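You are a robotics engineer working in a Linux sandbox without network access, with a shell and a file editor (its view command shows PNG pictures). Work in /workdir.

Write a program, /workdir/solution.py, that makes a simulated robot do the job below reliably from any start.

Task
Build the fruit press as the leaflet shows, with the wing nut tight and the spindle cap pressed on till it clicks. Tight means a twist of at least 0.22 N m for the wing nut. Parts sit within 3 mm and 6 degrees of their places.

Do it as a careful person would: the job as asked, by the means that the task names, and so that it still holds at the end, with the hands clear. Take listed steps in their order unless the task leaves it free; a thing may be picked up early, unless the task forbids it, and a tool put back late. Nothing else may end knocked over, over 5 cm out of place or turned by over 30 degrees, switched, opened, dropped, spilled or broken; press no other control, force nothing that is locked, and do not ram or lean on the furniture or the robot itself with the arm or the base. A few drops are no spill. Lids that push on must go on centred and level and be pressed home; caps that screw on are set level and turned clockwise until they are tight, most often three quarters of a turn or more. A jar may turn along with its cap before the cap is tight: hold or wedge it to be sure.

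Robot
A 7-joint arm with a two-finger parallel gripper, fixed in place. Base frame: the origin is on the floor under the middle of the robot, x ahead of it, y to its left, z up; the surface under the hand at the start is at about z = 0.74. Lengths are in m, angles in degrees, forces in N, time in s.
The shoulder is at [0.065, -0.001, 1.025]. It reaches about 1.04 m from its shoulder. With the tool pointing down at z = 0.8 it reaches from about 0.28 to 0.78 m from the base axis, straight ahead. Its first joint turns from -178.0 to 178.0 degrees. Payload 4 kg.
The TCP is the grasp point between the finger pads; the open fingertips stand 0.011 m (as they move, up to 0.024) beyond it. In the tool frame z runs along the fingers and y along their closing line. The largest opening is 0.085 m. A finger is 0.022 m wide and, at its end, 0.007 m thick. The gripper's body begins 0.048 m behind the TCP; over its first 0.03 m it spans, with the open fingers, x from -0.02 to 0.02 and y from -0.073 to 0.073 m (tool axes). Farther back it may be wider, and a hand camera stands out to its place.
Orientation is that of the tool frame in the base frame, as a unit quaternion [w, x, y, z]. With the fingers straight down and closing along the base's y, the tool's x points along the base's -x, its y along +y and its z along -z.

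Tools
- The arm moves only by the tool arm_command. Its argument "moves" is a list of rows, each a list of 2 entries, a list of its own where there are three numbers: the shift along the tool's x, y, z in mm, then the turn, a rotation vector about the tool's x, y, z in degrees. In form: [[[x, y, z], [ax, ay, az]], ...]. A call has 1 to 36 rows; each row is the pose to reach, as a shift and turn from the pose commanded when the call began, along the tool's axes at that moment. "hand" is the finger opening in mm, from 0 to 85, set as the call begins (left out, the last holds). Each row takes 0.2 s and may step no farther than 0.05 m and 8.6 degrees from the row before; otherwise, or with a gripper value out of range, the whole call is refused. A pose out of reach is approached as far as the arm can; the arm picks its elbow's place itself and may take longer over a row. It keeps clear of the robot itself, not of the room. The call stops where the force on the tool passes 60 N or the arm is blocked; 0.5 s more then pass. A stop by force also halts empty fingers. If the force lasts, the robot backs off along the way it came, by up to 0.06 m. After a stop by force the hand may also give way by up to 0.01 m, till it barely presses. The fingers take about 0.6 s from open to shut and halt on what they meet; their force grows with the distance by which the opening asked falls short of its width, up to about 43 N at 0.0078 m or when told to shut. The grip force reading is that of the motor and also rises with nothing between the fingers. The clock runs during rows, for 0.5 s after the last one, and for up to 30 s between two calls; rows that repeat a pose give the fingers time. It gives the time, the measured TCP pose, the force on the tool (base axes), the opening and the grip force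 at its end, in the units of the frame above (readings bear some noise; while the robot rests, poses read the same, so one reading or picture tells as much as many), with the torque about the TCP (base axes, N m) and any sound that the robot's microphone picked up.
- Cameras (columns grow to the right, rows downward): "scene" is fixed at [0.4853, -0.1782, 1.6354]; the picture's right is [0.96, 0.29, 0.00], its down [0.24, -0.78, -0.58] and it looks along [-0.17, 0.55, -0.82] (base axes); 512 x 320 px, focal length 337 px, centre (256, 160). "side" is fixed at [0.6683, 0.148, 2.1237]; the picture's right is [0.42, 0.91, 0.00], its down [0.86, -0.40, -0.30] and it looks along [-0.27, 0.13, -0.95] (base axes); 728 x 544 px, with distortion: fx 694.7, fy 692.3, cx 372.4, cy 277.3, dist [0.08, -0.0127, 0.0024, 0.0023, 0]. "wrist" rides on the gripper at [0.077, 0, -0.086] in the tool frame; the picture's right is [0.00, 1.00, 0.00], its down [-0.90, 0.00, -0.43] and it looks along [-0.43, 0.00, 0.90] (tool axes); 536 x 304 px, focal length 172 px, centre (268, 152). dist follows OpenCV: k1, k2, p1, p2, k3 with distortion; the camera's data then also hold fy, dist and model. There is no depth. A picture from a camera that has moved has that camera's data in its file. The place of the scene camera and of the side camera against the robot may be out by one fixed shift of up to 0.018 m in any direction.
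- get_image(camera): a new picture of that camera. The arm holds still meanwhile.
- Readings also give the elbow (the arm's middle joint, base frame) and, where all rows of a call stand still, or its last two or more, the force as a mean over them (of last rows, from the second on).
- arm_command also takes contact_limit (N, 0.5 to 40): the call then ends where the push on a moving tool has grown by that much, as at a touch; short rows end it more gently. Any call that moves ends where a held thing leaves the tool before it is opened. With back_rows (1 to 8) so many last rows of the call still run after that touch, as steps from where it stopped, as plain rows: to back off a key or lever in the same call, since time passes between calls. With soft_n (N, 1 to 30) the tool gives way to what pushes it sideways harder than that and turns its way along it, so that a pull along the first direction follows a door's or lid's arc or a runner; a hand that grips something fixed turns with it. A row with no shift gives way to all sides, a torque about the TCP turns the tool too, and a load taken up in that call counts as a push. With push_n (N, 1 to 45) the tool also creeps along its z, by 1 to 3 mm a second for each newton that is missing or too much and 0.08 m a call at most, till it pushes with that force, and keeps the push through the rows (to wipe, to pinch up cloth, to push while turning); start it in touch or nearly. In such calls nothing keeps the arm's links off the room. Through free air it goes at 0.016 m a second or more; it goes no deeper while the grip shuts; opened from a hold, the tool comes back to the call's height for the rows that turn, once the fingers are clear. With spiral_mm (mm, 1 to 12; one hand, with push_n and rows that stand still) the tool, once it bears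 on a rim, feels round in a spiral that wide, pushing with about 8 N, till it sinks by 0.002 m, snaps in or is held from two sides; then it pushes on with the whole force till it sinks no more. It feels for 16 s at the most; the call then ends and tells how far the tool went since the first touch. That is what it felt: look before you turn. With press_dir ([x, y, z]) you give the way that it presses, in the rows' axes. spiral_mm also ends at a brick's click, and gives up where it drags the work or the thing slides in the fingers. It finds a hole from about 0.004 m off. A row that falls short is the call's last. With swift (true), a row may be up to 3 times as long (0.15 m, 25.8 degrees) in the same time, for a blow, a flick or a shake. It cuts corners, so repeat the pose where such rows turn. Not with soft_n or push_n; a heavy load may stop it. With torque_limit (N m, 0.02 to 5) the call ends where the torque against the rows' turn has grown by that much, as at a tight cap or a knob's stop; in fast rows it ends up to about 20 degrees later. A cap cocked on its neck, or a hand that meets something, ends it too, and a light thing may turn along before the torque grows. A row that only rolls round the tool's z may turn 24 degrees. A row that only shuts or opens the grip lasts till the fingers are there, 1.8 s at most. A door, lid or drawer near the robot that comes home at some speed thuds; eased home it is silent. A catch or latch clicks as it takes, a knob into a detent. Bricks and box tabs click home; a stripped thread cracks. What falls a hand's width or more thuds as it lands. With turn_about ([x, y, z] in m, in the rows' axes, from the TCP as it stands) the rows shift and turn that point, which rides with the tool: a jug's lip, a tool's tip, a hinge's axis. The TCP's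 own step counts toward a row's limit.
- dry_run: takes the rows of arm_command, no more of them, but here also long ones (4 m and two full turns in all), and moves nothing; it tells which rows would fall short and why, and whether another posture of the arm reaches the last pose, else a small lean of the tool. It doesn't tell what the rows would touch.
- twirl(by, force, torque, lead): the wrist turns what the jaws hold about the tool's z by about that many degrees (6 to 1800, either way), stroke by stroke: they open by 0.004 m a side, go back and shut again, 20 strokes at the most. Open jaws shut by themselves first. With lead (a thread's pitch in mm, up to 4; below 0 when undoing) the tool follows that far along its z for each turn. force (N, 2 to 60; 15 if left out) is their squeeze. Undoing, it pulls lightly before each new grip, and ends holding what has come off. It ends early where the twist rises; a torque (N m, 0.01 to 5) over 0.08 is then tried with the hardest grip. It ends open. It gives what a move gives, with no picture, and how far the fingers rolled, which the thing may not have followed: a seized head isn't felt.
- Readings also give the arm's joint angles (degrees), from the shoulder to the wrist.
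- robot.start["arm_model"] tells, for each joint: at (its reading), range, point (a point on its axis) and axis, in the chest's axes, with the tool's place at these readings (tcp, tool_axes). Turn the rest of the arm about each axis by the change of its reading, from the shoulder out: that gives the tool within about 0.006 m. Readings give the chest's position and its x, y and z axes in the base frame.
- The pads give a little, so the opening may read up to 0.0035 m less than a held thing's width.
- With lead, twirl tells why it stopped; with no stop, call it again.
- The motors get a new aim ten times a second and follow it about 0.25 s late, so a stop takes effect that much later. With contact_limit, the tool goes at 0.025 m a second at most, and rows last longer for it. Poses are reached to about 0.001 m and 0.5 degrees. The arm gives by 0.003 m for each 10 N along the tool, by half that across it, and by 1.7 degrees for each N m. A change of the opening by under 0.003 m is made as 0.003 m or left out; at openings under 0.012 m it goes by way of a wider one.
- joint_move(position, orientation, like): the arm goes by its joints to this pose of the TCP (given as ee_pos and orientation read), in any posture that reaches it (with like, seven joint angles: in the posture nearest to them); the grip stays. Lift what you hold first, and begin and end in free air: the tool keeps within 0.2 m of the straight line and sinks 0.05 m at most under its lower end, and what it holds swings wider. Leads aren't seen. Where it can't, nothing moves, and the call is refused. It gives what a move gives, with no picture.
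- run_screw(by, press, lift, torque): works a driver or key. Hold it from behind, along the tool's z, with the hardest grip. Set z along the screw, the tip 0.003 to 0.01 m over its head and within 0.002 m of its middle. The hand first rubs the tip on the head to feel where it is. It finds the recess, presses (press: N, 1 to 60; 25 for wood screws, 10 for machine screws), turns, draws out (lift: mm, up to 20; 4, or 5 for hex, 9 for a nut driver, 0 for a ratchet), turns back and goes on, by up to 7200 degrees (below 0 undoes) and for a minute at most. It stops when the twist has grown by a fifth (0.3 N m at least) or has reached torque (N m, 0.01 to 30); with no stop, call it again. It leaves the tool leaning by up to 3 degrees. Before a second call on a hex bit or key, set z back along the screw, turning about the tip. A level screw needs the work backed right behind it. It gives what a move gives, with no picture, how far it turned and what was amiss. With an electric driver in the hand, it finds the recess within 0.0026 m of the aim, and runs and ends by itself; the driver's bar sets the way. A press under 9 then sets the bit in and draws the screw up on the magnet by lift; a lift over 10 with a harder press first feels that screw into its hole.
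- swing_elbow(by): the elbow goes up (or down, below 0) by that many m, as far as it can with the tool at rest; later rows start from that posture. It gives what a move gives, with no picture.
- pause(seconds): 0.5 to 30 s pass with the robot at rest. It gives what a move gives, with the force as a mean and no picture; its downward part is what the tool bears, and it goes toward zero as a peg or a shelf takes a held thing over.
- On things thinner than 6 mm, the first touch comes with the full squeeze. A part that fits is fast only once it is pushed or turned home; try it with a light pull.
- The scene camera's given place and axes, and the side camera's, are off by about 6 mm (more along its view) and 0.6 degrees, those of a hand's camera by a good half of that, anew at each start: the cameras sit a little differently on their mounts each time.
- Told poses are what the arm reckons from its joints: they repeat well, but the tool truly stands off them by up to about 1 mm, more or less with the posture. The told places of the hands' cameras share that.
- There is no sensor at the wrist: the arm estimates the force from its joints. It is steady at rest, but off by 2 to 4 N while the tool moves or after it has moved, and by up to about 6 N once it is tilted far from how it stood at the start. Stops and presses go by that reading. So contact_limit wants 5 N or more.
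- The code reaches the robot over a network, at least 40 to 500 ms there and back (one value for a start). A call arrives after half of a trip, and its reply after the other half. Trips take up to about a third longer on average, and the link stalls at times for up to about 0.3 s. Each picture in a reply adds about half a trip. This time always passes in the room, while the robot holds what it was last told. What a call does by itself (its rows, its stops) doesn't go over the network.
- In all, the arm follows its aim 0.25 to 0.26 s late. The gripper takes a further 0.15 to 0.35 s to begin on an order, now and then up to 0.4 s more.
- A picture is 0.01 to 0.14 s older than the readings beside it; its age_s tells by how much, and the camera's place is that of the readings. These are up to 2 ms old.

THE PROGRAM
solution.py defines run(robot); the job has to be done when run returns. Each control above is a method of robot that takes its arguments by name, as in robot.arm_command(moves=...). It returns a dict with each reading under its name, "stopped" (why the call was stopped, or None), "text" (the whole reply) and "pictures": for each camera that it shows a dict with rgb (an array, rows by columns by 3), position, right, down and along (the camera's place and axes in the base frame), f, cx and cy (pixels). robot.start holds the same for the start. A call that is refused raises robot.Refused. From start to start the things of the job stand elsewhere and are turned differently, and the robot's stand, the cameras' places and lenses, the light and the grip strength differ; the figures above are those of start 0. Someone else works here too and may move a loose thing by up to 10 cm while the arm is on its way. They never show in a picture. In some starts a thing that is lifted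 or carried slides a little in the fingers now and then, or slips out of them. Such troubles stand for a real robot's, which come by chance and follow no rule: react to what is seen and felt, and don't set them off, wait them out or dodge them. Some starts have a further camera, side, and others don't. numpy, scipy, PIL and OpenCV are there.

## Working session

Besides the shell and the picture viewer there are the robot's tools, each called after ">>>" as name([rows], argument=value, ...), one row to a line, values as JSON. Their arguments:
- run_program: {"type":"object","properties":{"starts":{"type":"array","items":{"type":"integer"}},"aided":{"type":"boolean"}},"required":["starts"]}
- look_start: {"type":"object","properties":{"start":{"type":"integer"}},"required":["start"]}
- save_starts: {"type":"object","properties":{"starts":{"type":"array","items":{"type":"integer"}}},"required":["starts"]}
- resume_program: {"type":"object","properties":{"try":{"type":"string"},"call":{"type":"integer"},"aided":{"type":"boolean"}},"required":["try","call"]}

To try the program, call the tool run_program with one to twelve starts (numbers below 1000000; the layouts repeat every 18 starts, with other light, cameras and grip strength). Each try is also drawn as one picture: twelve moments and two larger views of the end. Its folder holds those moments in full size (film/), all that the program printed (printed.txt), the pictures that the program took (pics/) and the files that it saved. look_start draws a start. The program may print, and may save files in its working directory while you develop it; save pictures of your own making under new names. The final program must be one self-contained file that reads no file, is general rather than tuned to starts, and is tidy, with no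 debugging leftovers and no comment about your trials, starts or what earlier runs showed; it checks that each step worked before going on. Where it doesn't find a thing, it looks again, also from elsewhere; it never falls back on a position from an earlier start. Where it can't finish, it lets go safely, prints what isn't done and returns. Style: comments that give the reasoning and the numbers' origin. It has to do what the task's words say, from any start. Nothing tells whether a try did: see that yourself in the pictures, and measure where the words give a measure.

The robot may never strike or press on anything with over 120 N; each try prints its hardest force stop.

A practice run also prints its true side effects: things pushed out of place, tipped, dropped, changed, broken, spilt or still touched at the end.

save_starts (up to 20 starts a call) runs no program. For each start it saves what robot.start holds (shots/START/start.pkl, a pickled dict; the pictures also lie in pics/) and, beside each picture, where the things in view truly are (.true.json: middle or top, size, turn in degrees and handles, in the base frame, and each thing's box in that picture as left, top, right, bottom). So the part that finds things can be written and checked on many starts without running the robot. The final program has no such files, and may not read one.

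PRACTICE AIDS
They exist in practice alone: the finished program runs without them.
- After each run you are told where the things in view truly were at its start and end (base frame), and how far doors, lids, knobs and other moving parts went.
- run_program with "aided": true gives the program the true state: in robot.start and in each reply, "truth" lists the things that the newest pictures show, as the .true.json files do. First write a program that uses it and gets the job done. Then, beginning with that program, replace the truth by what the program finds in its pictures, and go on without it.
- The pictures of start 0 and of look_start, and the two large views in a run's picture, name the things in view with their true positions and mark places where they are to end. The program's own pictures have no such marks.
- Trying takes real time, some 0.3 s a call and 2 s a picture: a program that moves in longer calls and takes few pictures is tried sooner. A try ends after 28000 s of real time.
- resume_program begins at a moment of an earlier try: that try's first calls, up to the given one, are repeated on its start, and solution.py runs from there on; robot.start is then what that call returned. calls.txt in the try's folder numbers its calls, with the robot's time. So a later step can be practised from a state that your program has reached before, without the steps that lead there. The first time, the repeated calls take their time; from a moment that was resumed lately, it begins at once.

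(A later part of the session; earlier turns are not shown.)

```bash
cd /workdir; cat src/p4* src/p5*
```

```text
# ------------------------------------------------------------------------------------------ arm

class Stuck(Exception):
    """The work cannot go on."""


class Missed(Stuck):
    """This attempt at a step went wrong; another may do."""


class Slipped(Missed):
    """The held thing has left the fingers."""


UPPER_ARM, FOREARM, WRIST_TO_TCP = 0.4208, 0.3143, 0.3095   # from robot.start["arm_model"]
STRETCH, BEND, ROLL = 0.727, 113, 160   # a little inside the limits: 0.735 m, 117 and 175 degrees


def hand_at(point, heading, pitch=0.0):
    """A pose with the fingers down.  The camera looks toward heading; with pitch the fingers tip
    that way too, and the camera comes lower."""
    return shift(*point) @ spin(Z, heading) @ spin(Y, 180 - pitch)


def heading_and_lean(T):
    lean = tipping(-Z, T[:3, 2])
    return bearing(-(spin(lean, -1) @ T)[:3, 0]), lean


def upward(T):
    """The steepest way up for the hand at T that has no part along the fingers' closing line."""
    up = Z - T[2, 1] * T[:3, 1]
    return up / norm(up)


def backed(T, rise):
    return shift(*rise * upward(T)) @ T


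def straight(A, B, step=0.04, turn=8.0):
    """Poses from A (left out) to B, evenly spaced."""
    roll = turn_between(A, B)
    n = max(1, int(np.ceil(max(apart(A, B) / step, norm(roll) / turn))))
    return [shift(*(B - A)[:3, 3] * k / n) @ A @ spin(roll, k / n) for k in range(1, n + 1)]


def thinned(start, path, step=0.045, turn=8.2):
    """As few of a path's closely spaced poses as the limits of a row (0.05 m, 8.6 degrees) allow."""
    rows = [start]
    for here, then in zip(path, path[1:] + [None]):
        if then is None or apart(rows[-1], then) > step or norm(turn_between(rows[-1], then)) > turn:
            rows += straight(rows[-1], here, step, turn)
    return rows[1:]


class Arm:
    """Sends poses to the robot, and knows what it can reach."""

    def __init__(self, robot):
        self.robot, self.mount, self.heard = robot, np.zeros(6), ""
        self.holding = 0.0   # the width of what is gripped
        model = robot.start["arm_model"]
        self.shoulder = np.add(robot.start["chest position"], model["point"][0][:2] + model["point"][1][2:])
        self.read(robot.start)
        self.aim = self.pose

    def read(self, reply):
        self.pose = shift(*reply["ee_pos"])
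        self.pose[:3, :3] = Rotation.from_quat(np.roll(reply["orientation"], -1)).as_matrix()
        self.gap, self.roll = reply["finger_gap"], reply["joint angles"][6]
        self.force, self.torque = np.array(reply["ft_force"]), np.array(reply["ft_torque"])
        self.heard += "".join(line for line in reply["text"].splitlines() if line.startswith("heard"))

    def posture(self, T):
        """With the elbow up: the distance from shoulder to wrist, and the last two joints' angles.
        The bend counts as below 0 where the hand points up from the forearm."""
        span = T[:3, 3] - WRIST_TO_TCP * T[:3, 2] - self.shoulder
        stretch = norm(span)
        along = span / stretch
        up = Z - along[2] * along
        cos = np.clip((stretch ** 2 + FOREARM ** 2 - UPPER_ARM ** 2) / (2 * stretch * FOREARM), -1, 1)
        sin, up = np.sqrt(1 - cos ** 2), up / norm(up)
        forearm, above = (cos * along - sin * up) @ T[:3, :3], (sin * along + cos * up) @ T[:3, 2]
        return stretch, np.degrees(np.arccos(forearm[2])) * (-1 if above > 0.1 else 1), bearing(forearm)

    def in_reach(self, T, pivot=None):
        """T, with the fingers tipped outward about pivot as far as the arm needs to get there."""
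        pivot = T[:3, 3] if pivot is None else pivot
        axis, lean, leaning = np.cross(toward(self.azimuth(T)), Z), 0.0, T
        while lean < 60:
            stretch, bend, _ = self.posture(leaning)
            lack = max((stretch - STRETCH) / 0.006, (bend - BEND) / 3)   # no more than the degrees needed
            if lack <= 0:
                break
            lean += lack + 0.1
            leaning = about(pivot, spin(axis, lean)) @ T
        return leaning

    def azimuth(self, T):
        return bearing(T[:3, 3] - self.shoulder)

    def across(self, A, B, bow=(0, 0, 0)):
        """Closely spaced poses from A, near which the hand is, to B, along an arc whose middle lies
        bow off the straight line.  The hand turns whichever way round keeps the last joint off its stops."""
        (begin, lean_a), (end, lean_b) = heading_and_lean(A), heading_and_lean(B)
        turn = self.posture(self.in_reach(B))[2] - self.roll + self.azimuth(B) - self.azimuth(A)
        turn += wrap(end - begin - turn)
        n = 1 + int(max((apart(A, B) + 2 * norm(bow)) / 0.014, (abs(turn) + norm(lean_b - lean_a)) / 4))
        return [shift(*(A + (B - A) * s)[:3, 3] + 4 * s * (1 - s) * np.array(bow)) @ spin(lean_a + (lean_b - lean_a) * s)
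                @ hand_at((0, 0, 0), begin + turn * s) for s in np.arange(n + 1) / n]

    def send(self, poses, opening=None, **limits):
        """Runs through the poses.  Tells whether something stopped the hand on the way."""
        if opening is not None:
            limits["hand"], self.holding = min(85.0, 1000 * opening), 0.0
        for k in range(0, len(poses), 36):
            rows = poses[k:k + 36]
            moves = [[(1000 * (inv(self.aim) @ P)[:3, 3]).tolist(), turn_between(self.aim, P).tolist()] for P in rows]
            try:
                reply = self.robot.arm_command(moves=moves, **limits)
            except self.robot.Refused as why:
                raise Missed(f"the robot refused a move ({why})") from why
            self.read(reply)
            # Rows count from the pose last commanded, which a stop sets to where the hand got.
            cut_short = reply["stopped"] or "out of reach" in reply["text"]
            self.aim = self.pose if cut_short else rows[-1]
            if "left the tool" in (reply["stopped"] or "") or self.gap < 0.5 * self.holding:
                self.holding = 0.0
                raise Slipped("a part has slipped")
            if reply["stopped"]:
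                return True
            if cut_short and poses[k + 36:]:
                return self.send(straight(self.aim, poses[k + 36]) + poses[k + 37:], **limits)
        return False

    def line(self, T, step=0.04, **limits):
        return self.send(straight(self.aim, T, step), **limits)

    def set_fingers(self, opening):
        self.send([self.aim], opening)

    def grip(self, width):
        """Shuts the fingers.  Tells whether they hold something about that wide."""
        self.set_fingers(0)
        self.holding = self.gap if abs(self.gap - width) < 0.003 + 0.05 * width else 0.0
        return bool(self.holding)

    def slide(self, offset, step=0.012, **limits):
        """Moves straight by the offset, leaning only as far as the reach asks."""
        start = self.aim
        return self.send([self.in_reach(shift(*np.multiply(offset, s)) @ start) for s in ticks(0, 1, step / norm(offset))[1:]], **limits)

    def rest(self):
        """In free air, later moves count from where the hand really is."""
        self.aim = self.pose

    def look(self):
        reply = self.robot.get_image(camera="wrist")
        return View(reply["pictures"]["wrist"], self.pose, self.gap, self.mount)


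# ---------------------------------------------------------------------------- what stands where

class Thing:
    """Something seen.  One that is in a rack, on the stand or in the hand moves with that."""

    def __init__(self, name, pose, on=None):
        self.name, self.shape = name, SHAPES[name]
        self.put(pose, on)

    def put(self, pose, on=None):
        self.on, self.local, self.lost = on, pose if on is None else inv(on.pose) @ pose, False

    @property
    def pose(self):
        return self.local if self.on is None else self.on.pose @ self.local

    @property
    def middle(self):
        return carry(self.pose, middle_of(self.name))

    def skin(self, step=0.004):
        return carry(self.pose, skin_of(self.name, step))


@functools.cache
def hand_points(gap_mm):
    """Points on the fingers' ends, and points on the rest of the hand."""
    solids = hand_shape(gap_mm / 1000)
    ends = [solids[k] for k in (0, 1, 6, 7)]
    return (np.vstack([s.surface(0.003) for s in ends]),
            np.vstack([s.surface(0.016 if s.bound > 0.1 else 0.008) for s in solids if s not in ends]))


def hand_skin(*gaps):
    """The same, for several openings together."""
    return [np.vstack([hand_points(round(1000 * gap))[k] for gap in gaps]) for k in (0, 1)]


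def clearance(points, solids, enough=0.02):
    """The least distance of the points from the bench and the solids, if less than enough."""
    low, high = points.min(0), points.max(0)
    least = min(enough, low[2] - BENCH)
    for solid in solids:
        margin = max(least, 0)
        if not solid.hollow and (solid.low < high + margin).all() and (solid.high > low - margin).all():
            near = points[((points > solid.low - margin) & (points < solid.high + margin)).all(1)]
            least = min(least, solid.distance(near).min(initial=least))
        if least < -0.003:
            break
    return least


class Relief:
    """A map of how high the hand has to stay, and of where a fall would do the most harm."""

    CELL, EDGE, CELLS = 0.004, -0.4, 420
    MARGIN = 0.018   # for the arm's lag in bends, and for a part that sinks in the fingers

    def __init__(self, things, ground):
        # Flat parts may have been moved anywhere, so the whole bench counts as 25 mm high.
        heights = np.zeros((self.CELLS, self.CELLS), np.float32)
        for thing in things:
            skin = thing.skin(0.003)
            np.maximum.at(heights, self.index(skin), skin[:, 2] - BENCH)
        self.floor = BENCH + self.MARGIN + self.widened(heights.clip(0.025), self.MARGIN)
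        beyond = np.ones_like(heights)
        if len(ground):
            cv2.fillConvexPoly(beyond, cv2.convexHull(np.column_stack(self.index(ground)[::-1]).astype(np.int32)), 0)
        self.taken = np.maximum(heights > 0, beyond)
        self.room = distance_transform_edt(self.taken == 0) * self.CELL
        self.harm = cv2.blur(self.taken + 2 * beyond + 2 * (heights > 0.04), (15, 15))

    def index(self, points):
        return tuple(np.rint((points[..., :2] - self.EDGE) / self.CELL).clip(0, self.CELLS - 1).astype(int).T)

    def widened(self, heights, margin):
        return cv2.dilate(heights, cv2.getStructuringElement(cv2.MORPH_ELLIPSE, (2 * round(margin / self.CELL) + 1,) * 2))

    def lack(self, points):
        """How far the points must rise to be clear; below 0, how far they may sink."""
        return (self.floor[self.index(points)] - points[:, 2]).max()


class Bench:
    """Knows what stands where, keeps that up to date, and moves the hand round it."""

    FOUND = 0.49   # things score 0.55 or more; look-alikes, such as ruddy shadows, up to 0.47

    def __init__(self, arm):
        self.arm, self.things, self.stand, self.knocks = arm, [], None, 0
        self.ground = np.zeros((0, 3))   # points known to be over the bench

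    def named(self, name):
        return [t for t in self.things if t.name == name]

    def riders(self, host):
        return [t for t in self.things if t.on is host]

    @property
    def held(self):
        return next(iter(self.riders(self.arm)), None)

    def standing(self, *but):
        return [t for t in self.things if t not in but and t.on not in but + (self.arm,)]

    def solids(self, *but):
        """The solids of all that stands about, but for these things and what is on them."""
        return [s for t in self.standing(*but) for s in placed(t.shape, t.pose) if not s.hollow]

    def relief(self, *but):
        return Relief(self.standing(*but), self.ground)

    def with_riders(self, thing):
        """A thing's shape, and the shapes of what is on it without their colours."""
        riders = [s for t in self.riders(thing) for s in placed(t.shape, t.local)]
        for solid in riders:
            solid.colour = None
        return thing.shape + riders

    def sockets(self, but):
        """The pockets and slots in which no other stave stands: what they are in, and where."""
        every = [(rack, pocket) for rack in self.named("rack") for pocket in POCKETS] + [(self.stand, slot) for slot in SLOTS]
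        return [(host, seat) for host, seat in every if all(t is but or apart(t.local, seat) > 0.008 for t in self.riders(host))]

    # Moving

    def route(self, goal, bow, points, relief):
        """Poses from over the hand to over goal that clear everything.  An empty hand stays up.
        A part goes as low as it can, so that it would not fall far."""
        way = self.arm.across(self.arm.aim, goal, bow)
        ends, k = (way[0][2, 3], goal[2, 3]), np.arange(len(way))
        heights = np.full(len(way), max(ends))
        least = heights * (not self.held)
        least[[0, -1]] = np.maximum(least[0], ends)
        slopes = 0.03 * (abs(k[:, None] - k) - 1).clip(0)
        for _ in range(3):   # height and lean depend on each other
            poses = [self.arm.in_reach(raised(P, height - P[2, 3])) for P, height in zip(way, heights)]
            needs = heights + [relief.lack(carry(P, points)) for P in poses]
            heights = (np.maximum(needs, least) - slopes).max(1)
        return [self.arm.in_reach(raised(P, height - P[2, 3])) for P, height in zip(way, heights)]

    def move(self, goal, opening=None):
        """Straight up, across, and straight down to goal.  A part goes round things, not over them."""
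        arm, part, relief = self.arm, self.held, self.relief()
        points = np.vstack(hand_skin(arm.gap, opening or arm.gap) + ([carry(part.local, skin_of(part.name, 0.005))] if part else []))

        def risk(way):
            places = np.array([carry(P @ part.local, middle_of(part.name)) for P in way])
            lengths = norm(np.diff(places, axis=0), axis=1) + 0.003
            return lengths @ (1 + (places[:, 2] - BENCH) / 0.1 + 2 * relief.harm[relief.index(places)])[1:]

        bows = [(0, 0, 0)] + [reach * toward(a) for reach in (0.05, 0.1) for a in range(0, 360, 45) if part]
        ways = [self.route(goal, bow, points, relief) for bow in bows]
        way, rows = min(ways, key=risk) if part else ways[0], [arm.aim]
        legs = [[raised(arm.aim, z) for z in ticks(0, way[0][2, 3] - arm.aim[2, 3], 0.01)],
                [P for A, B in zip(way, way[1:]) for P in straight(A, B, 0.012)],
                [raised(goal, z) for z in ticks(way[-1][2, 3] - goal[2, 3], 0, 0.01)]]
        for leg in legs:
            leg = [arm.in_reach(P) for P in leg]
            if apart(rows[-1], leg[-1]) > 0.001 or norm(turn_between(rows[-1], leg[-1])) > 0.1:
                rows += thinned(rows[-1], leg) + leg[-1:]   # the repeat keeps the arm from cutting the corner
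            if opening and opening > arm.gap + 0.01 and len(rows) > 1 and relief.lack(carry(arm.aim, points)) > 0.01:
                self.go(rows[1:])   # the fingers open only once they are out from between things
                rows = [arm.aim]
        self.go(rows[1:] or rows, opening)

    def go(self, rows, opening=None):
        if self.arm.send(rows, opening):
            self.knocks += 1
            raise (Missed if self.knocks < 3 else Stuck)("the arm ran into something")

    def look_from(self, eye, heading):
        """A picture of the bench below the point eye."""
        T = hand_at((0, 0, 0), heading, -8)
        self.move(shift(*(eye - carry(T, CAMERA))) @ T, None if self.held else 0.085)
        return self.arm.look()

    def look_round(self, point, rise, back, floor):
        """Pictures of a point from four sides: from rise above it and back from it, or as much
        higher as keeps the hand off things and over the height floor."""
        arm, relief, points, views = self.arm, self.relief(), np.vstack(hand_skin(0.085)), []
        for roll in sorted((135, 45, -45, -135), reverse=arm.roll > 0):
            heading = roll - 180 + arm.azimuth(shift(*point))
            T = hand_at(point + rise * Z - back * toward(heading), heading)
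            while relief.lack(hand := carry(arm.in_reach(T), points)) > 0 or hand[:, 2].min() < floor:
                T = raised(T, 0.01)
            self.move(T, 0.085)
            views.append(arm.look())
        return views

    # Finding everything at the start

    def sweep(self, radius=0.6):
        """Pictures of all the bench within reach.  They are widest across the camera's heading."""
        azimuths = [5, 27, 49, 71, 93][::1 if bearing(self.arm.pose[:3, 3]) < 49 else -1]
        return [self.look_from(radius * toward(a) + 1.11 * Z, a - 90) for a in azimuths]

    def places(self, step, but=None):
        """Places within reach that nothing known covers."""
        places = grid(ticks(-0.3, 1.0, step), ticks(-0.3, 1.0, step), [BENCH])
        places = places[(abs(norm(places[:, :2], axis=1) - 0.65) < 0.35) & (abs(bearing(places.T) - 50) < 65)]
        return places[~hidden(places + 0.001 * Z, 100 * Z, self.solids(*[but] * bool(but)))]

    def search(self, thing, views):
        """The pose of a thing that stands upright on the bench; None if none is good enough."""
        shape, around = self.with_riders(thing), self.solids(thing)
        turns = [0] if thing.name == "stand" else None
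        poses = spot(views, shape, self.places(0.004, thing), around, turns)
        if thing.name == "rack":   # its colour hardly tells where along its length it is
            poses += [align(views, shape, T, variants(T, T, ticks(-0.07, 0.07, 0.002), ticks(-0.006, 0.006, 0.002), 0, 0, 0, ticks(-3, 3, 1)), around)
                      for T in poses[:3]]
        found = [settle(views, shape, T, around) for T in poses]
        T, score = max(found, key=lambda f: f[1], default=(None, 0))
        if score < self.FOUND:
            return None
        return find_spout(views, T, around) if thing.name == "stand" else T

    def add(self, name, views):
        """Enters a new thing.  If the views don't show it, more are taken, nearer and farther out."""
        thing = Thing(name, UPRIGHT)
        self.things += [thing] + [Thing("stave", pocket, on=thing) for pocket in POCKETS if name == "rack"]
        for radius in (None, 0.5, 0.7):
            if radius:
                views += self.sweep(radius)
            T = self.search(thing, views)
            if T is not None:
                thing.put(T)
                return thing
        raise Stuck(f"the {name} is nowhere to be seen")

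    def survey(self):
        """Finds everything, and how the camera sits on its mount."""
        for _ in range(3):
            self.things, views = [], self.sweep()
            self.stand = self.add("stand", views)
            views += self.look_round(carry(self.stand.pose, SPINDLE_TOP * Z), 0.035, 0, BENCH)
            near = [v for v in views if norm((v.eye - self.stand.pose[:3, 3])[:2]) < 0.35]
            mount, T, share = calibrate(near, self.stand.pose)
            if share > 0.75:   # 0.95 is usual
                break
        else:
            raise Stuck("the pictures of the stand don't agree")
        self.stand.put(T)
        self.arm.mount = mount
        for view in views:
            view.remount(mount)
        facing, places = bearing(T[:3, 3]), self.places(0.012)   # the leaflet stands behind the stand and faces the robot
        places = places[norm(places - T[:3, 3] - 0.3 * toward(facing), axis=1) < 0.22]
        self.things.append(Thing("leaflet", find_leaflet(views, places, facing + ticks(-30, 30, 3))))
        # Big things first: they hide the small ones, and rule out look-alikes.
        for name in ("hoop", "rack", "rack", "disc", "plate", "block", "nut", "cap", "collar"):
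            self.add(name, views)
        self.ground = np.vstack([t.skin(0.02) for t in self.things])

    # Keeping up

    def fit_seated(self, name, views, T, around):
        """Fits a part that is about at its seat T, allowing for the play that it has there."""
        shape = SHAPES[name]
        if name != "stave":
            turns = 0 if is_round(shape, UPRIGHT) else ticks(-90, 90, 2)
            return refit(views, shape, T, variants(T, T, 0, 0, ticks(0, 0.015, 0.003), 0, 0, turns), (0.001, 0.001, 0.001, 0.5, 0.5, 3), around, T)
        foot = T @ shift(z=0.007)
        tries = variants(T, foot, 0, 0, 0, ticks(-6, 6, 1), ticks(-10, 10, 1), 0)
        return refit(views, shape, T, tries, (0.0005, 0.0005, 0, 1, 1, 0.5), around, foot)

    def follow(self, thing, views):
        """Refits a thing that should be about where it was.  Tells whether it is."""
        T, shape, around = thing.pose, self.with_riders(thing), self.solids(thing)
        if self.held:
            around += placed(self.held.shape, self.held.pose)
        if thing.on:
            # Among its neighbours a part may be told by its edges or by its colour, seldom by both.
            # An empty seat matches at most 0.63 of the edges, and has a likeness under 0.05.
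            T, share = self.fit_seated(thing.name, views, T, around)
            score = max(share - 0.25, likeness(views, shape, T, around) + 0.28)
            if tilt_of(T) < 1.5:   # then its weight stands it upright
                T = about(T[:3, 3], spin(tipping(T[:3, 2], Z))) @ T
        elif thing.name in ("stand", "rack"):
            T, score = refit(views, shape, T, nearby(T, 0.008, 4), (0.0015, 0.0015, 0, 0, 0, 1), around)
            score += 0.1   # many of their edges lie in the dark between staves
        else:
            T, score = settle(views, shape, T, around, 0.004)
        if score > 0.45:
            thing.put(T, thing.on)
        return score > 0.45

    def guesses(self, part, views, near, reach, hunches=()):
        """Where a part may be, best first: a score, the pose, and what it sits in or on."""
        known = self.solids(part)
        evidence = Evidence(views, part.name, known, near, reach)
        found = [(score, T, None) for score, T in evidence.poses(hunches)]
        for host, seat in self.sockets(part) if part.name == "stave" else [(self.stand, shift(z=PARTS[part.name].low))]:
            if norm((carry(host.pose, seat[:3, 3]) - near)[:2]) < reach:
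                T, share = self.fit_seated(part.name, views, host.pose @ seat, known)
                found.append((evidence.judge(T, share, seated=True), T, host))
        return sorted(found, key=first, reverse=True)

    def find_host(self, host):
        """Finds the stand or a rack that has been moved with all that is on it."""
        was, views = host.pose, []
        for radius in (0.6, 0.5, 0.7):
            views += self.sweep(radius)
            T = self.search(host, views)
            if T is not None:
                return host.put(T @ spin(Z, 180 * (host.name == "rack" and T[:3, 0] @ was[:3, 0] < 0)))
        raise Stuck(f"the {host.name} is nowhere to be seen")

    def find_part(self, part):
        """Finds a part that has fallen or been moved: first round where it was, then everywhere."""
        was = part.middle
        self.things.remove(part)
        try:
            for near in [was, self.stand.middle] + [0.6 * toward(a) for a in (20, 45, 70, 90, 0)]:
                near = np.r_[near[:2], BENCH]
                views = self.look_round(near, 0.24, 0.06, BENCH + SPINDLE_TOP + 0.03)
                for thing in self.standing():   # the fall may have shoved other things
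                    if thing.name != "leaflet" and thing.on is not self.stand and norm((thing.middle - near)[:2]) < 0.2:
                        self.follow(thing, views)
                tried = []
                for score, T, _ in self.guesses(part, views, near, 0.24):
                    middle, top = carry(T, middle_of(part.name)), carry(T, skin_of(part.name))[:, 2].max()
                    if score > 0.25 and len(tried) < 2 and all(norm(middle - other) > 0.05 for other in tried):
                        tried.append(middle)
                        close = self.look_round(middle, 0.11, 0.03, top + 0.04)
                        score, T, host = next(iter(self.guesses(part, close, middle, 0.09, [T])), (0, T, None))
                        if score > self.FOUND:
                            return part.put(max((T @ S for S in PARTS[part.name].flips), key=lambda P: P[2, 2]), host)
            raise Stuck(f"the {part.name} is nowhere to be seen")
        finally:
            self.things.append(part)
```

```bash
cd /workdir; cat src/p6*
```

```text
# ------------------------------------------------------------------------------- choosing grips

class Hold(NamedTuple):
    """A way to grip a part."""
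    tool: np.ndarray   # the hand's pose in the part's frame
    width: float
    opening: float
    cost: float


def hold_at(width, tip, pitch, heading=0, wider=0.024, cost=0.0):
    """The grip in which the middle of the fingertips' end comes to lie at tip."""
    return Hold(hand_at(tip, heading, pitch) @ shift(z=-fingertip(width)), width, width + wider, cost)


def axial_holds(width, low, pitches, cost=0.0):
    """Grips across a part's axis, with the pads' lowest corner at the height low."""
    return [hold_at(width, (0.014 * sin, 0, low + 0.011 * abs(sin)), p, cost=cost * abs(p))
            for p, sin in zip(pitches, np.sin(np.radians(pitches)))]


def stave_holds():
    """The staves stand under 6 mm apart on the inside, so the pads keep to their outer 7 mm.
    The steep pitches, with the hand outside the basket, suit a stave that lies on the bench."""
    return [hold_at(0.022, (0.011 * np.cos(np.radians(p)) - 0.002 + max(0, 0.0002 * p), 0, 0.081), p * side, 90 - 90 * side, 0.014, 0.06 * abs(p))
            for side in (1, -1) for p in (-65, -55, -45, -24, -18, -14, -10, -5, 0, 5, 10, 14, 18, 24)]


def hoop_holds():
    """The hoop is wider than the hand opens, so it is taken by its wall."""
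    pitches = (-28, -20, -10, 0, 10, 20, 28)
    return [hold_at(0.016, (0.008 * sin, y, 0.004 + 0.011 * abs(sin)), p, wider=0.02, cost=0.01 * abs(p))
            for y in (-0.0605, 0.0605) for p, sin in zip(pitches, np.sin(np.radians(pitches)))]


def pinches(width, *points, heading=0):
    """Grips from all round a closing line through each point.  Where there is no room for the
    middle of the pads, their end or a corner has to do."""
    pads = (0, 0.009, 0), (0, 0.004, 1), (0.007, 0.004, 1.5), (-0.007, 0.004, 1.5), (0.008, 0.0025, 2.5), (-0.008, 0.0025, 2.5)
    return [Hold(hand_at(point, heading, pitch) @ shift(side, 0, depth - fingertip(width)), width, min(width + 0.012, 0.085), cost)
            for point in points for pitch in range(-180, 180, 10) for side, depth, cost in pads]


def on_axis(*heights):
    return [height * Z for height in heights]


def either_end(name):
    return UPRIGHT, about(middle_of(name), UPSIDE_DOWN)


ANY_WAY, BOTH_WAYS = np.arange(0, 360, 15), (0, 180)


class Part(NamedTuple):
    low: float                     # the height of its underside in the press
    holds: list                    # grips that suit its place there
    pinches: list                  # grips to stand it up again after a fall
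    turns: tuple = ANY_WAY         # turns about its axis that leave it looking the same
    flips: tuple = (UPRIGHT,)      # the same for turning it over
    seated: tuple = ANY_WAY        # the turns that it may have in the press
    entry: float = SPINDLE_TOP     # the height at which it meets what it goes into or over
    driven: float = 0.0            # the last stretch, which it has to be screwed or pressed down
    release: float = 0.012         # how much the fingers open to let go in the press


# In the leaflet's order.  The spindle stands far out of the disc and plate, so the hand takes
# them aslant, beside it.
PARTS = {
    "disc": Part(0.042, axial_holds(0.024, 0.006, (38, 45), 0.1), pinches(0.024, *on_axis(0.015))),
    "stave": Part(SLOT_FLOOR, stave_holds(),
                  pinches(0.022, *on_axis(0.085, 0.068, 0.048)) + pinches(0.010, *on_axis(0.085, 0.068, 0.048), heading=90),
                  BOTH_WAYS, either_end("stave"), (0,), SLOT_MOUTH, release=0.002),
    "hoop": Part(0.124, hoop_holds(), pinches(0.016, (0, 0.0605, 0.012), (0, -0.0605, 0.012)), entry=0.137, release=0.008),
    "plate": Part(0.066, axial_holds(0.024, 0.062, (30, 38, 45), 0.05), pinches(0.024, *on_axis(0.072, 0.05))),
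    "block": Part(0.151, axial_holds(0.032, 0.003, (-20, -10, -5, 0, 5, 10, 20), 0.03),
                  pinches(0.032, (0, 0, 0.01), (0.028, 0, 0.01), (-0.028, 0, 0.01)) + pinches(0.080, (0, 0, 0.01), heading=90),
                  BOTH_WAYS, either_end("block"), BOTH_WAYS),
    "collar": Part(0.171, axial_holds(0.032, 0.002, (-10, 0, 10, 20), 0.05), pinches(0.032, *on_axis(0.005)), flips=either_end("collar")),
    "nut": Part(0.181, axial_holds(0.024, 0.0025, (0,)),
                pinches(0.024, *on_axis(0.008)) + pinches(0.058, *on_axis(0.018), heading=90) + pinches(0.007, (0.022, 0, 0.017), (-0.022, 0, 0.017)),
                BOTH_WAYS, driven=0.010),
    "cap": Part(0.205, axial_holds(0.021, 0.0025, (-10, 0, 10, 20), 0.05), pinches(0.021, *on_axis(0.008)), driven=0.0015),
}


class Place(NamedTuple):
    """Where a part is to be put."""
    host: Thing                  # the stand or a rack; None for the bare bench
    seat: np.ndarray             # the part's pose in the host's frame
    guided: float = 0.0          # how far it goes into or over the host
    release: float = 0.012
    cost: float = 0.0
    tipped: np.ndarray = UPRIGHT   # how it stands on an edge, against its seat, when it is let go

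    @property
    def pose(self):
        return self.seat if self.host is None else self.host.pose @ self.seat


class Plan(NamedTuple):
    cost: float
    hold: Hold = None
    same: np.ndarray = None   # which of its like-looking poses the part is taken to be in
    place: Place = None


HOPELESS = 40   # costs: 0 is comfortable; from 10 on, the hand brushes something or the arm falls short


def strain(arm, T, guided, rise):
    """The cost of the arm's posture, for coming down to T from rise above it.  Over the last
    stretch, guided long, the part cannot lean."""
    def lean(P):
        return norm(turn_between(P, arm.in_reach(P)))

    slant, heel = 180 - tilt_of(T), abs(np.degrees(np.arcsin(T[2, 1])))
    if slant > 80 or heel > 50:
        return HOPELESS
    _, bend, roll = arm.posture(T)
    cost = 0.08 * max(0, slant - 45) + 0.05 * heel + 0.5 * max(0, abs(roll) - ROLL + 10)
    cost += 0.3 * max(0, 25 - bend) + max(0, 12 - bend)   # a straight wrist swings wildly
    cost += 40 * max(0, 0.28 - norm((T[:3, 3] - WRIST_TO_TCP * T[:3, 2] - arm.shoulder)[:2]))   # so does one near the base
    return cost if cost > HOPELESS else cost + 4 * lean(T) + 1.5 * lean(raised(T, guided)) + 0.02 * lean(raised(T, rise))


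def crowding(arm, T, gaps, solids, rise, own=()):
    """The cost of the lack of room for the hand on that way, with the fingers at either of the
    gaps.  At the last gap they must also pass the solids own."""
    if carry(T, np.vstack(hand_skin(gaps[0])))[:, 2].min() < BENCH - 0.001:
        return HOPELESS
    path = [arm.in_reach(backed(T, z)) for z in ticks(0, rise, 0.02)]
    ends, rest = (np.vstack([carry(P, points) for P in path]) for points in hand_skin(*gaps))
    cost = (np.interp(clearance(ends, solids, 0.008), (-0.003, -0.001, 0, 0.008), (40, 10, 1.5, 0))
            + np.interp(clearance(rest, solids), (-0.003, 0.002, 0.005, 0.02), (60, 10, 2, 0)))
    if own and cost < HOPELESS:
        passing = np.vstack([carry(P, points) for P in path for points in hand_skin(gaps[-1])])
        cost += HOPELESS * ramp(-clearance(passing, own, 0.001), 0, 0.002)
    return cost


class Planner:
    """Chooses how to take a part so that the same grip also suits where it goes."""

    def __init__(self, bench):
        self.bench, self.arm = bench, bench.arm
        self.failed = []   # poses of the hand in which a grip went wrong

    def takings(self, part, hold, solids):
        """The ways to take a part with that hold."""
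        kind, own = PARTS[part.name], placed(part.shape, part.pose)
        if part.on is self.bench.stand:   # there is little room in the press
            hold = hold._replace(opening=hold.width + kind.release + 0.002)
        for same in (flip @ spin(Z, a) for flip in kind.flips for a in kind.turns):
            T = part.pose @ same @ hold.tool
            cost = hold.cost + strain(self.arm, T, 0.016 if part.on else 0.002, 0.06)
            if cost < HOPELESS:
                cost += crowding(self.arm, T, (hold.width, hold.opening), solids, 0.06, own)
                cost += 4 * sum(apart(T, P) < 0.012 and norm(turn_between(T, P)) < 14 for P in self.failed)
            yield Plan(cost, hold, same)

    def placing(self, hold, place, solids, limit=HOPELESS):
        """The cost of putting a part there with that hold; exact only if it is under limit."""
        T, rise = place.pose @ place.tipped @ hold.tool, max(0.04, place.guided + 0.02)
        cost = place.cost + strain(self.arm, T, place.guided, rise)
        return cost if cost >= limit else cost + crowding(self.arm, T, (hold.width + place.release,), solids, rise)

    def cheapest(self, part, holds, places):
        """The best plan to bring a part to one of the places."""
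        best, solids, known = Plan(HOPELESS), self.bench.solids(part), {}
        for cost, hold, same, _ in sorted((plan for hold in holds for plan in self.takings(part, hold, solids)), key=first):
            if cost >= best.cost:
                break
            begin = self.arm.posture(part.pose @ same @ hold.tool)[2]
            for place in (p for p in places if cost + p.cost < best.cost):
                key = id(hold), id(place)
                if key not in known:
                    known[key] = self.placing(hold, place, solids, best.cost - cost), self.arm.posture(place.pose @ hold.tool)[2]
                more, end = known[key]
                # Of equally good ways, take the one with the least rolling of the wrist.
                best = min(best, Plan(cost + more + abs(begin - end) / 400 + abs(begin - self.arm.roll) / 1000, hold, same, place), key=first)
        return best

    def seats(self, name, seat):
        kind = PARTS[name]
        return [Place(self.bench.stand, raised(seat, kind.driven) @ spin(Z, a), kind.entry - kind.low - kind.driven, kind.release)
                for a in kind.seated]

    def rests(self, part):
        """Places to put a part down: a stave in a free pocket, and any part on the open bench."""
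        name, relief, places = part.name, self.bench.relief(part), []
        for host, seat in self.bench.sockets(part) if name == "stave" else ():
            top = carry(host.pose @ seat, STAVE * Z)
            if host.name == "rack":   # far pockets are hard to take from again
                cost = 3 * norm(top - part.middle) + 40 * max(0, norm(top[:2]) - 0.65)
                places += [Place(host, seat @ spin(Z, a), RACK_TOP - RACK_FLOOR, cost=cost) for a in BOTH_WAYS]
        skin = skin_of(name)
        spots = np.array([radius * toward(a) + BENCH * Z for radius in ticks(0.42, 0.62, 0.02) for a in range(0, 100, 3)])
        room = relief.room[relief.index(spots)] - norm((skin - middle_of(name))[:, :2], axis=1).max()
        costs = np.interp(room, (0.005, 0.02, 0.08), (HOPELESS, 3, 0)) + 3 * norm(spots - part.middle, axis=1)
        lies = [lie @ spin(Z, a) for lie in LIES[name] for a in PARTS[name].turns if a == 0 or a % 90 == 0 and abs(lie[2, 2]) < 0.5]
        # An upright part may be let go a little tipped, as it then falls onto its foot.
        turns = [spin(axis, a) for axis in (X, Y) for a in (20, -20)]
        tips = [about(skin[carry(turn, skin)[:, 2].argmin()], turn) for turn in turns]
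        for _ in range(3):
            spot, cost = spots[costs.argmin()], costs.min()
            costs[norm(spots - spot, axis=1) < 0.07] = HOPELESS
            for lie in lies:
                for a in range(0, 360, 30):
                    # Each quarter turn takes one more grip, which is easiest with the hand leaning sideways.
                    outward = abs((spin(Z, a) @ lie)[0])
                    more = tilt_of(lie) / 7.5 + 4 * outward[1 if lie[2, 2] < -0.5 else 2]
                    seat = shift(*spot) @ spin(Z, bearing(spot) + a) @ lie
                    places.append(Place(None, seat, cost=cost + more))
                    places += [Place(None, seat, cost=cost + 4, tipped=tip) for tip in tips if tilt_of(lie) < 1]
        return sorted(places, key=lambda place: place.cost)

    def choose(self, part, seat):
        """A plan that brings a part to its seat or, if no grip will do that, to where one does."""
        kind, seats, solids = PARTS[part.name], self.seats(part.name, seat), self.bench.solids(part)
        plan = self.cheapest(part, kind.holds, seats)
        if plan.cost > 10:
            least = min(self.placing(hold, place, solids) for hold in kind.holds for place in seats)
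            if plan.cost > least + 10:
                detour = self.cheapest(part, kind.pinches + kind.holds, self.rests(part))
                if detour.hold and (detour.cost + least + 4 < plan.cost or not plan.hold):
                    return detour
        if not plan.hold:
            raise Stuck(f"the hand cannot get at the {part.name}")
        return plan

    def aside(self, part):
        """Where to put the part that is in the hand."""
        hold, solids = Hold(inv(part.local), self.arm.gap, self.arm.gap, 0), self.bench.solids()
        return min(self.rests(part), key=lambda place: self.placing(hold, place, solids))

    def way_out(self, part):
        """The level shift that brings a fallen part out from under things, so that it can rise."""
        skin, solids = part.skin(0.005), self.bench.solids(part)
        allowed = min(0, clearance(skin, solids)) - 0.001
        for offset in (reach * toward(a) for reach in ticks(0, 0.12, 0.02) for a in range(0, 360, 30)):
            way = [s * offset + 0.003 * Z for s in ticks(0, 1, 0.125)] + [offset + z * Z for z in ticks(0.003, 0.06, 0.006)]
            if clearance(np.vstack([skin + step for step in way]), solids, 0.001) > allowed:
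                return 1.2 * offset
        return np.zeros(3)

    def share_out(self, staves):
        """A stave for each slot.  Far staves need a leaning hand, which not all slots allow."""
        holds, solids = PARTS["stave"].holds, self.bench.solids()
        places = [self.seats("stave", slot)[0] for slot in SLOTS]
        takes = np.array([[min(plan.cost for plan in self.takings(stave, hold, others)) for hold in holds]
                          for stave in staves for others in [self.bench.solids(stave)]])
        puts = np.array([[self.placing(hold, place, solids) for hold in holds] for place in places])
        ways = np.array([[apart(place.pose, stave.pose) for stave in staves] for place in places])
        return [staves[k] for k in linear_sum_assignment((puts[:, None] + takes).min(2) + 3 * ways)[1]]
```

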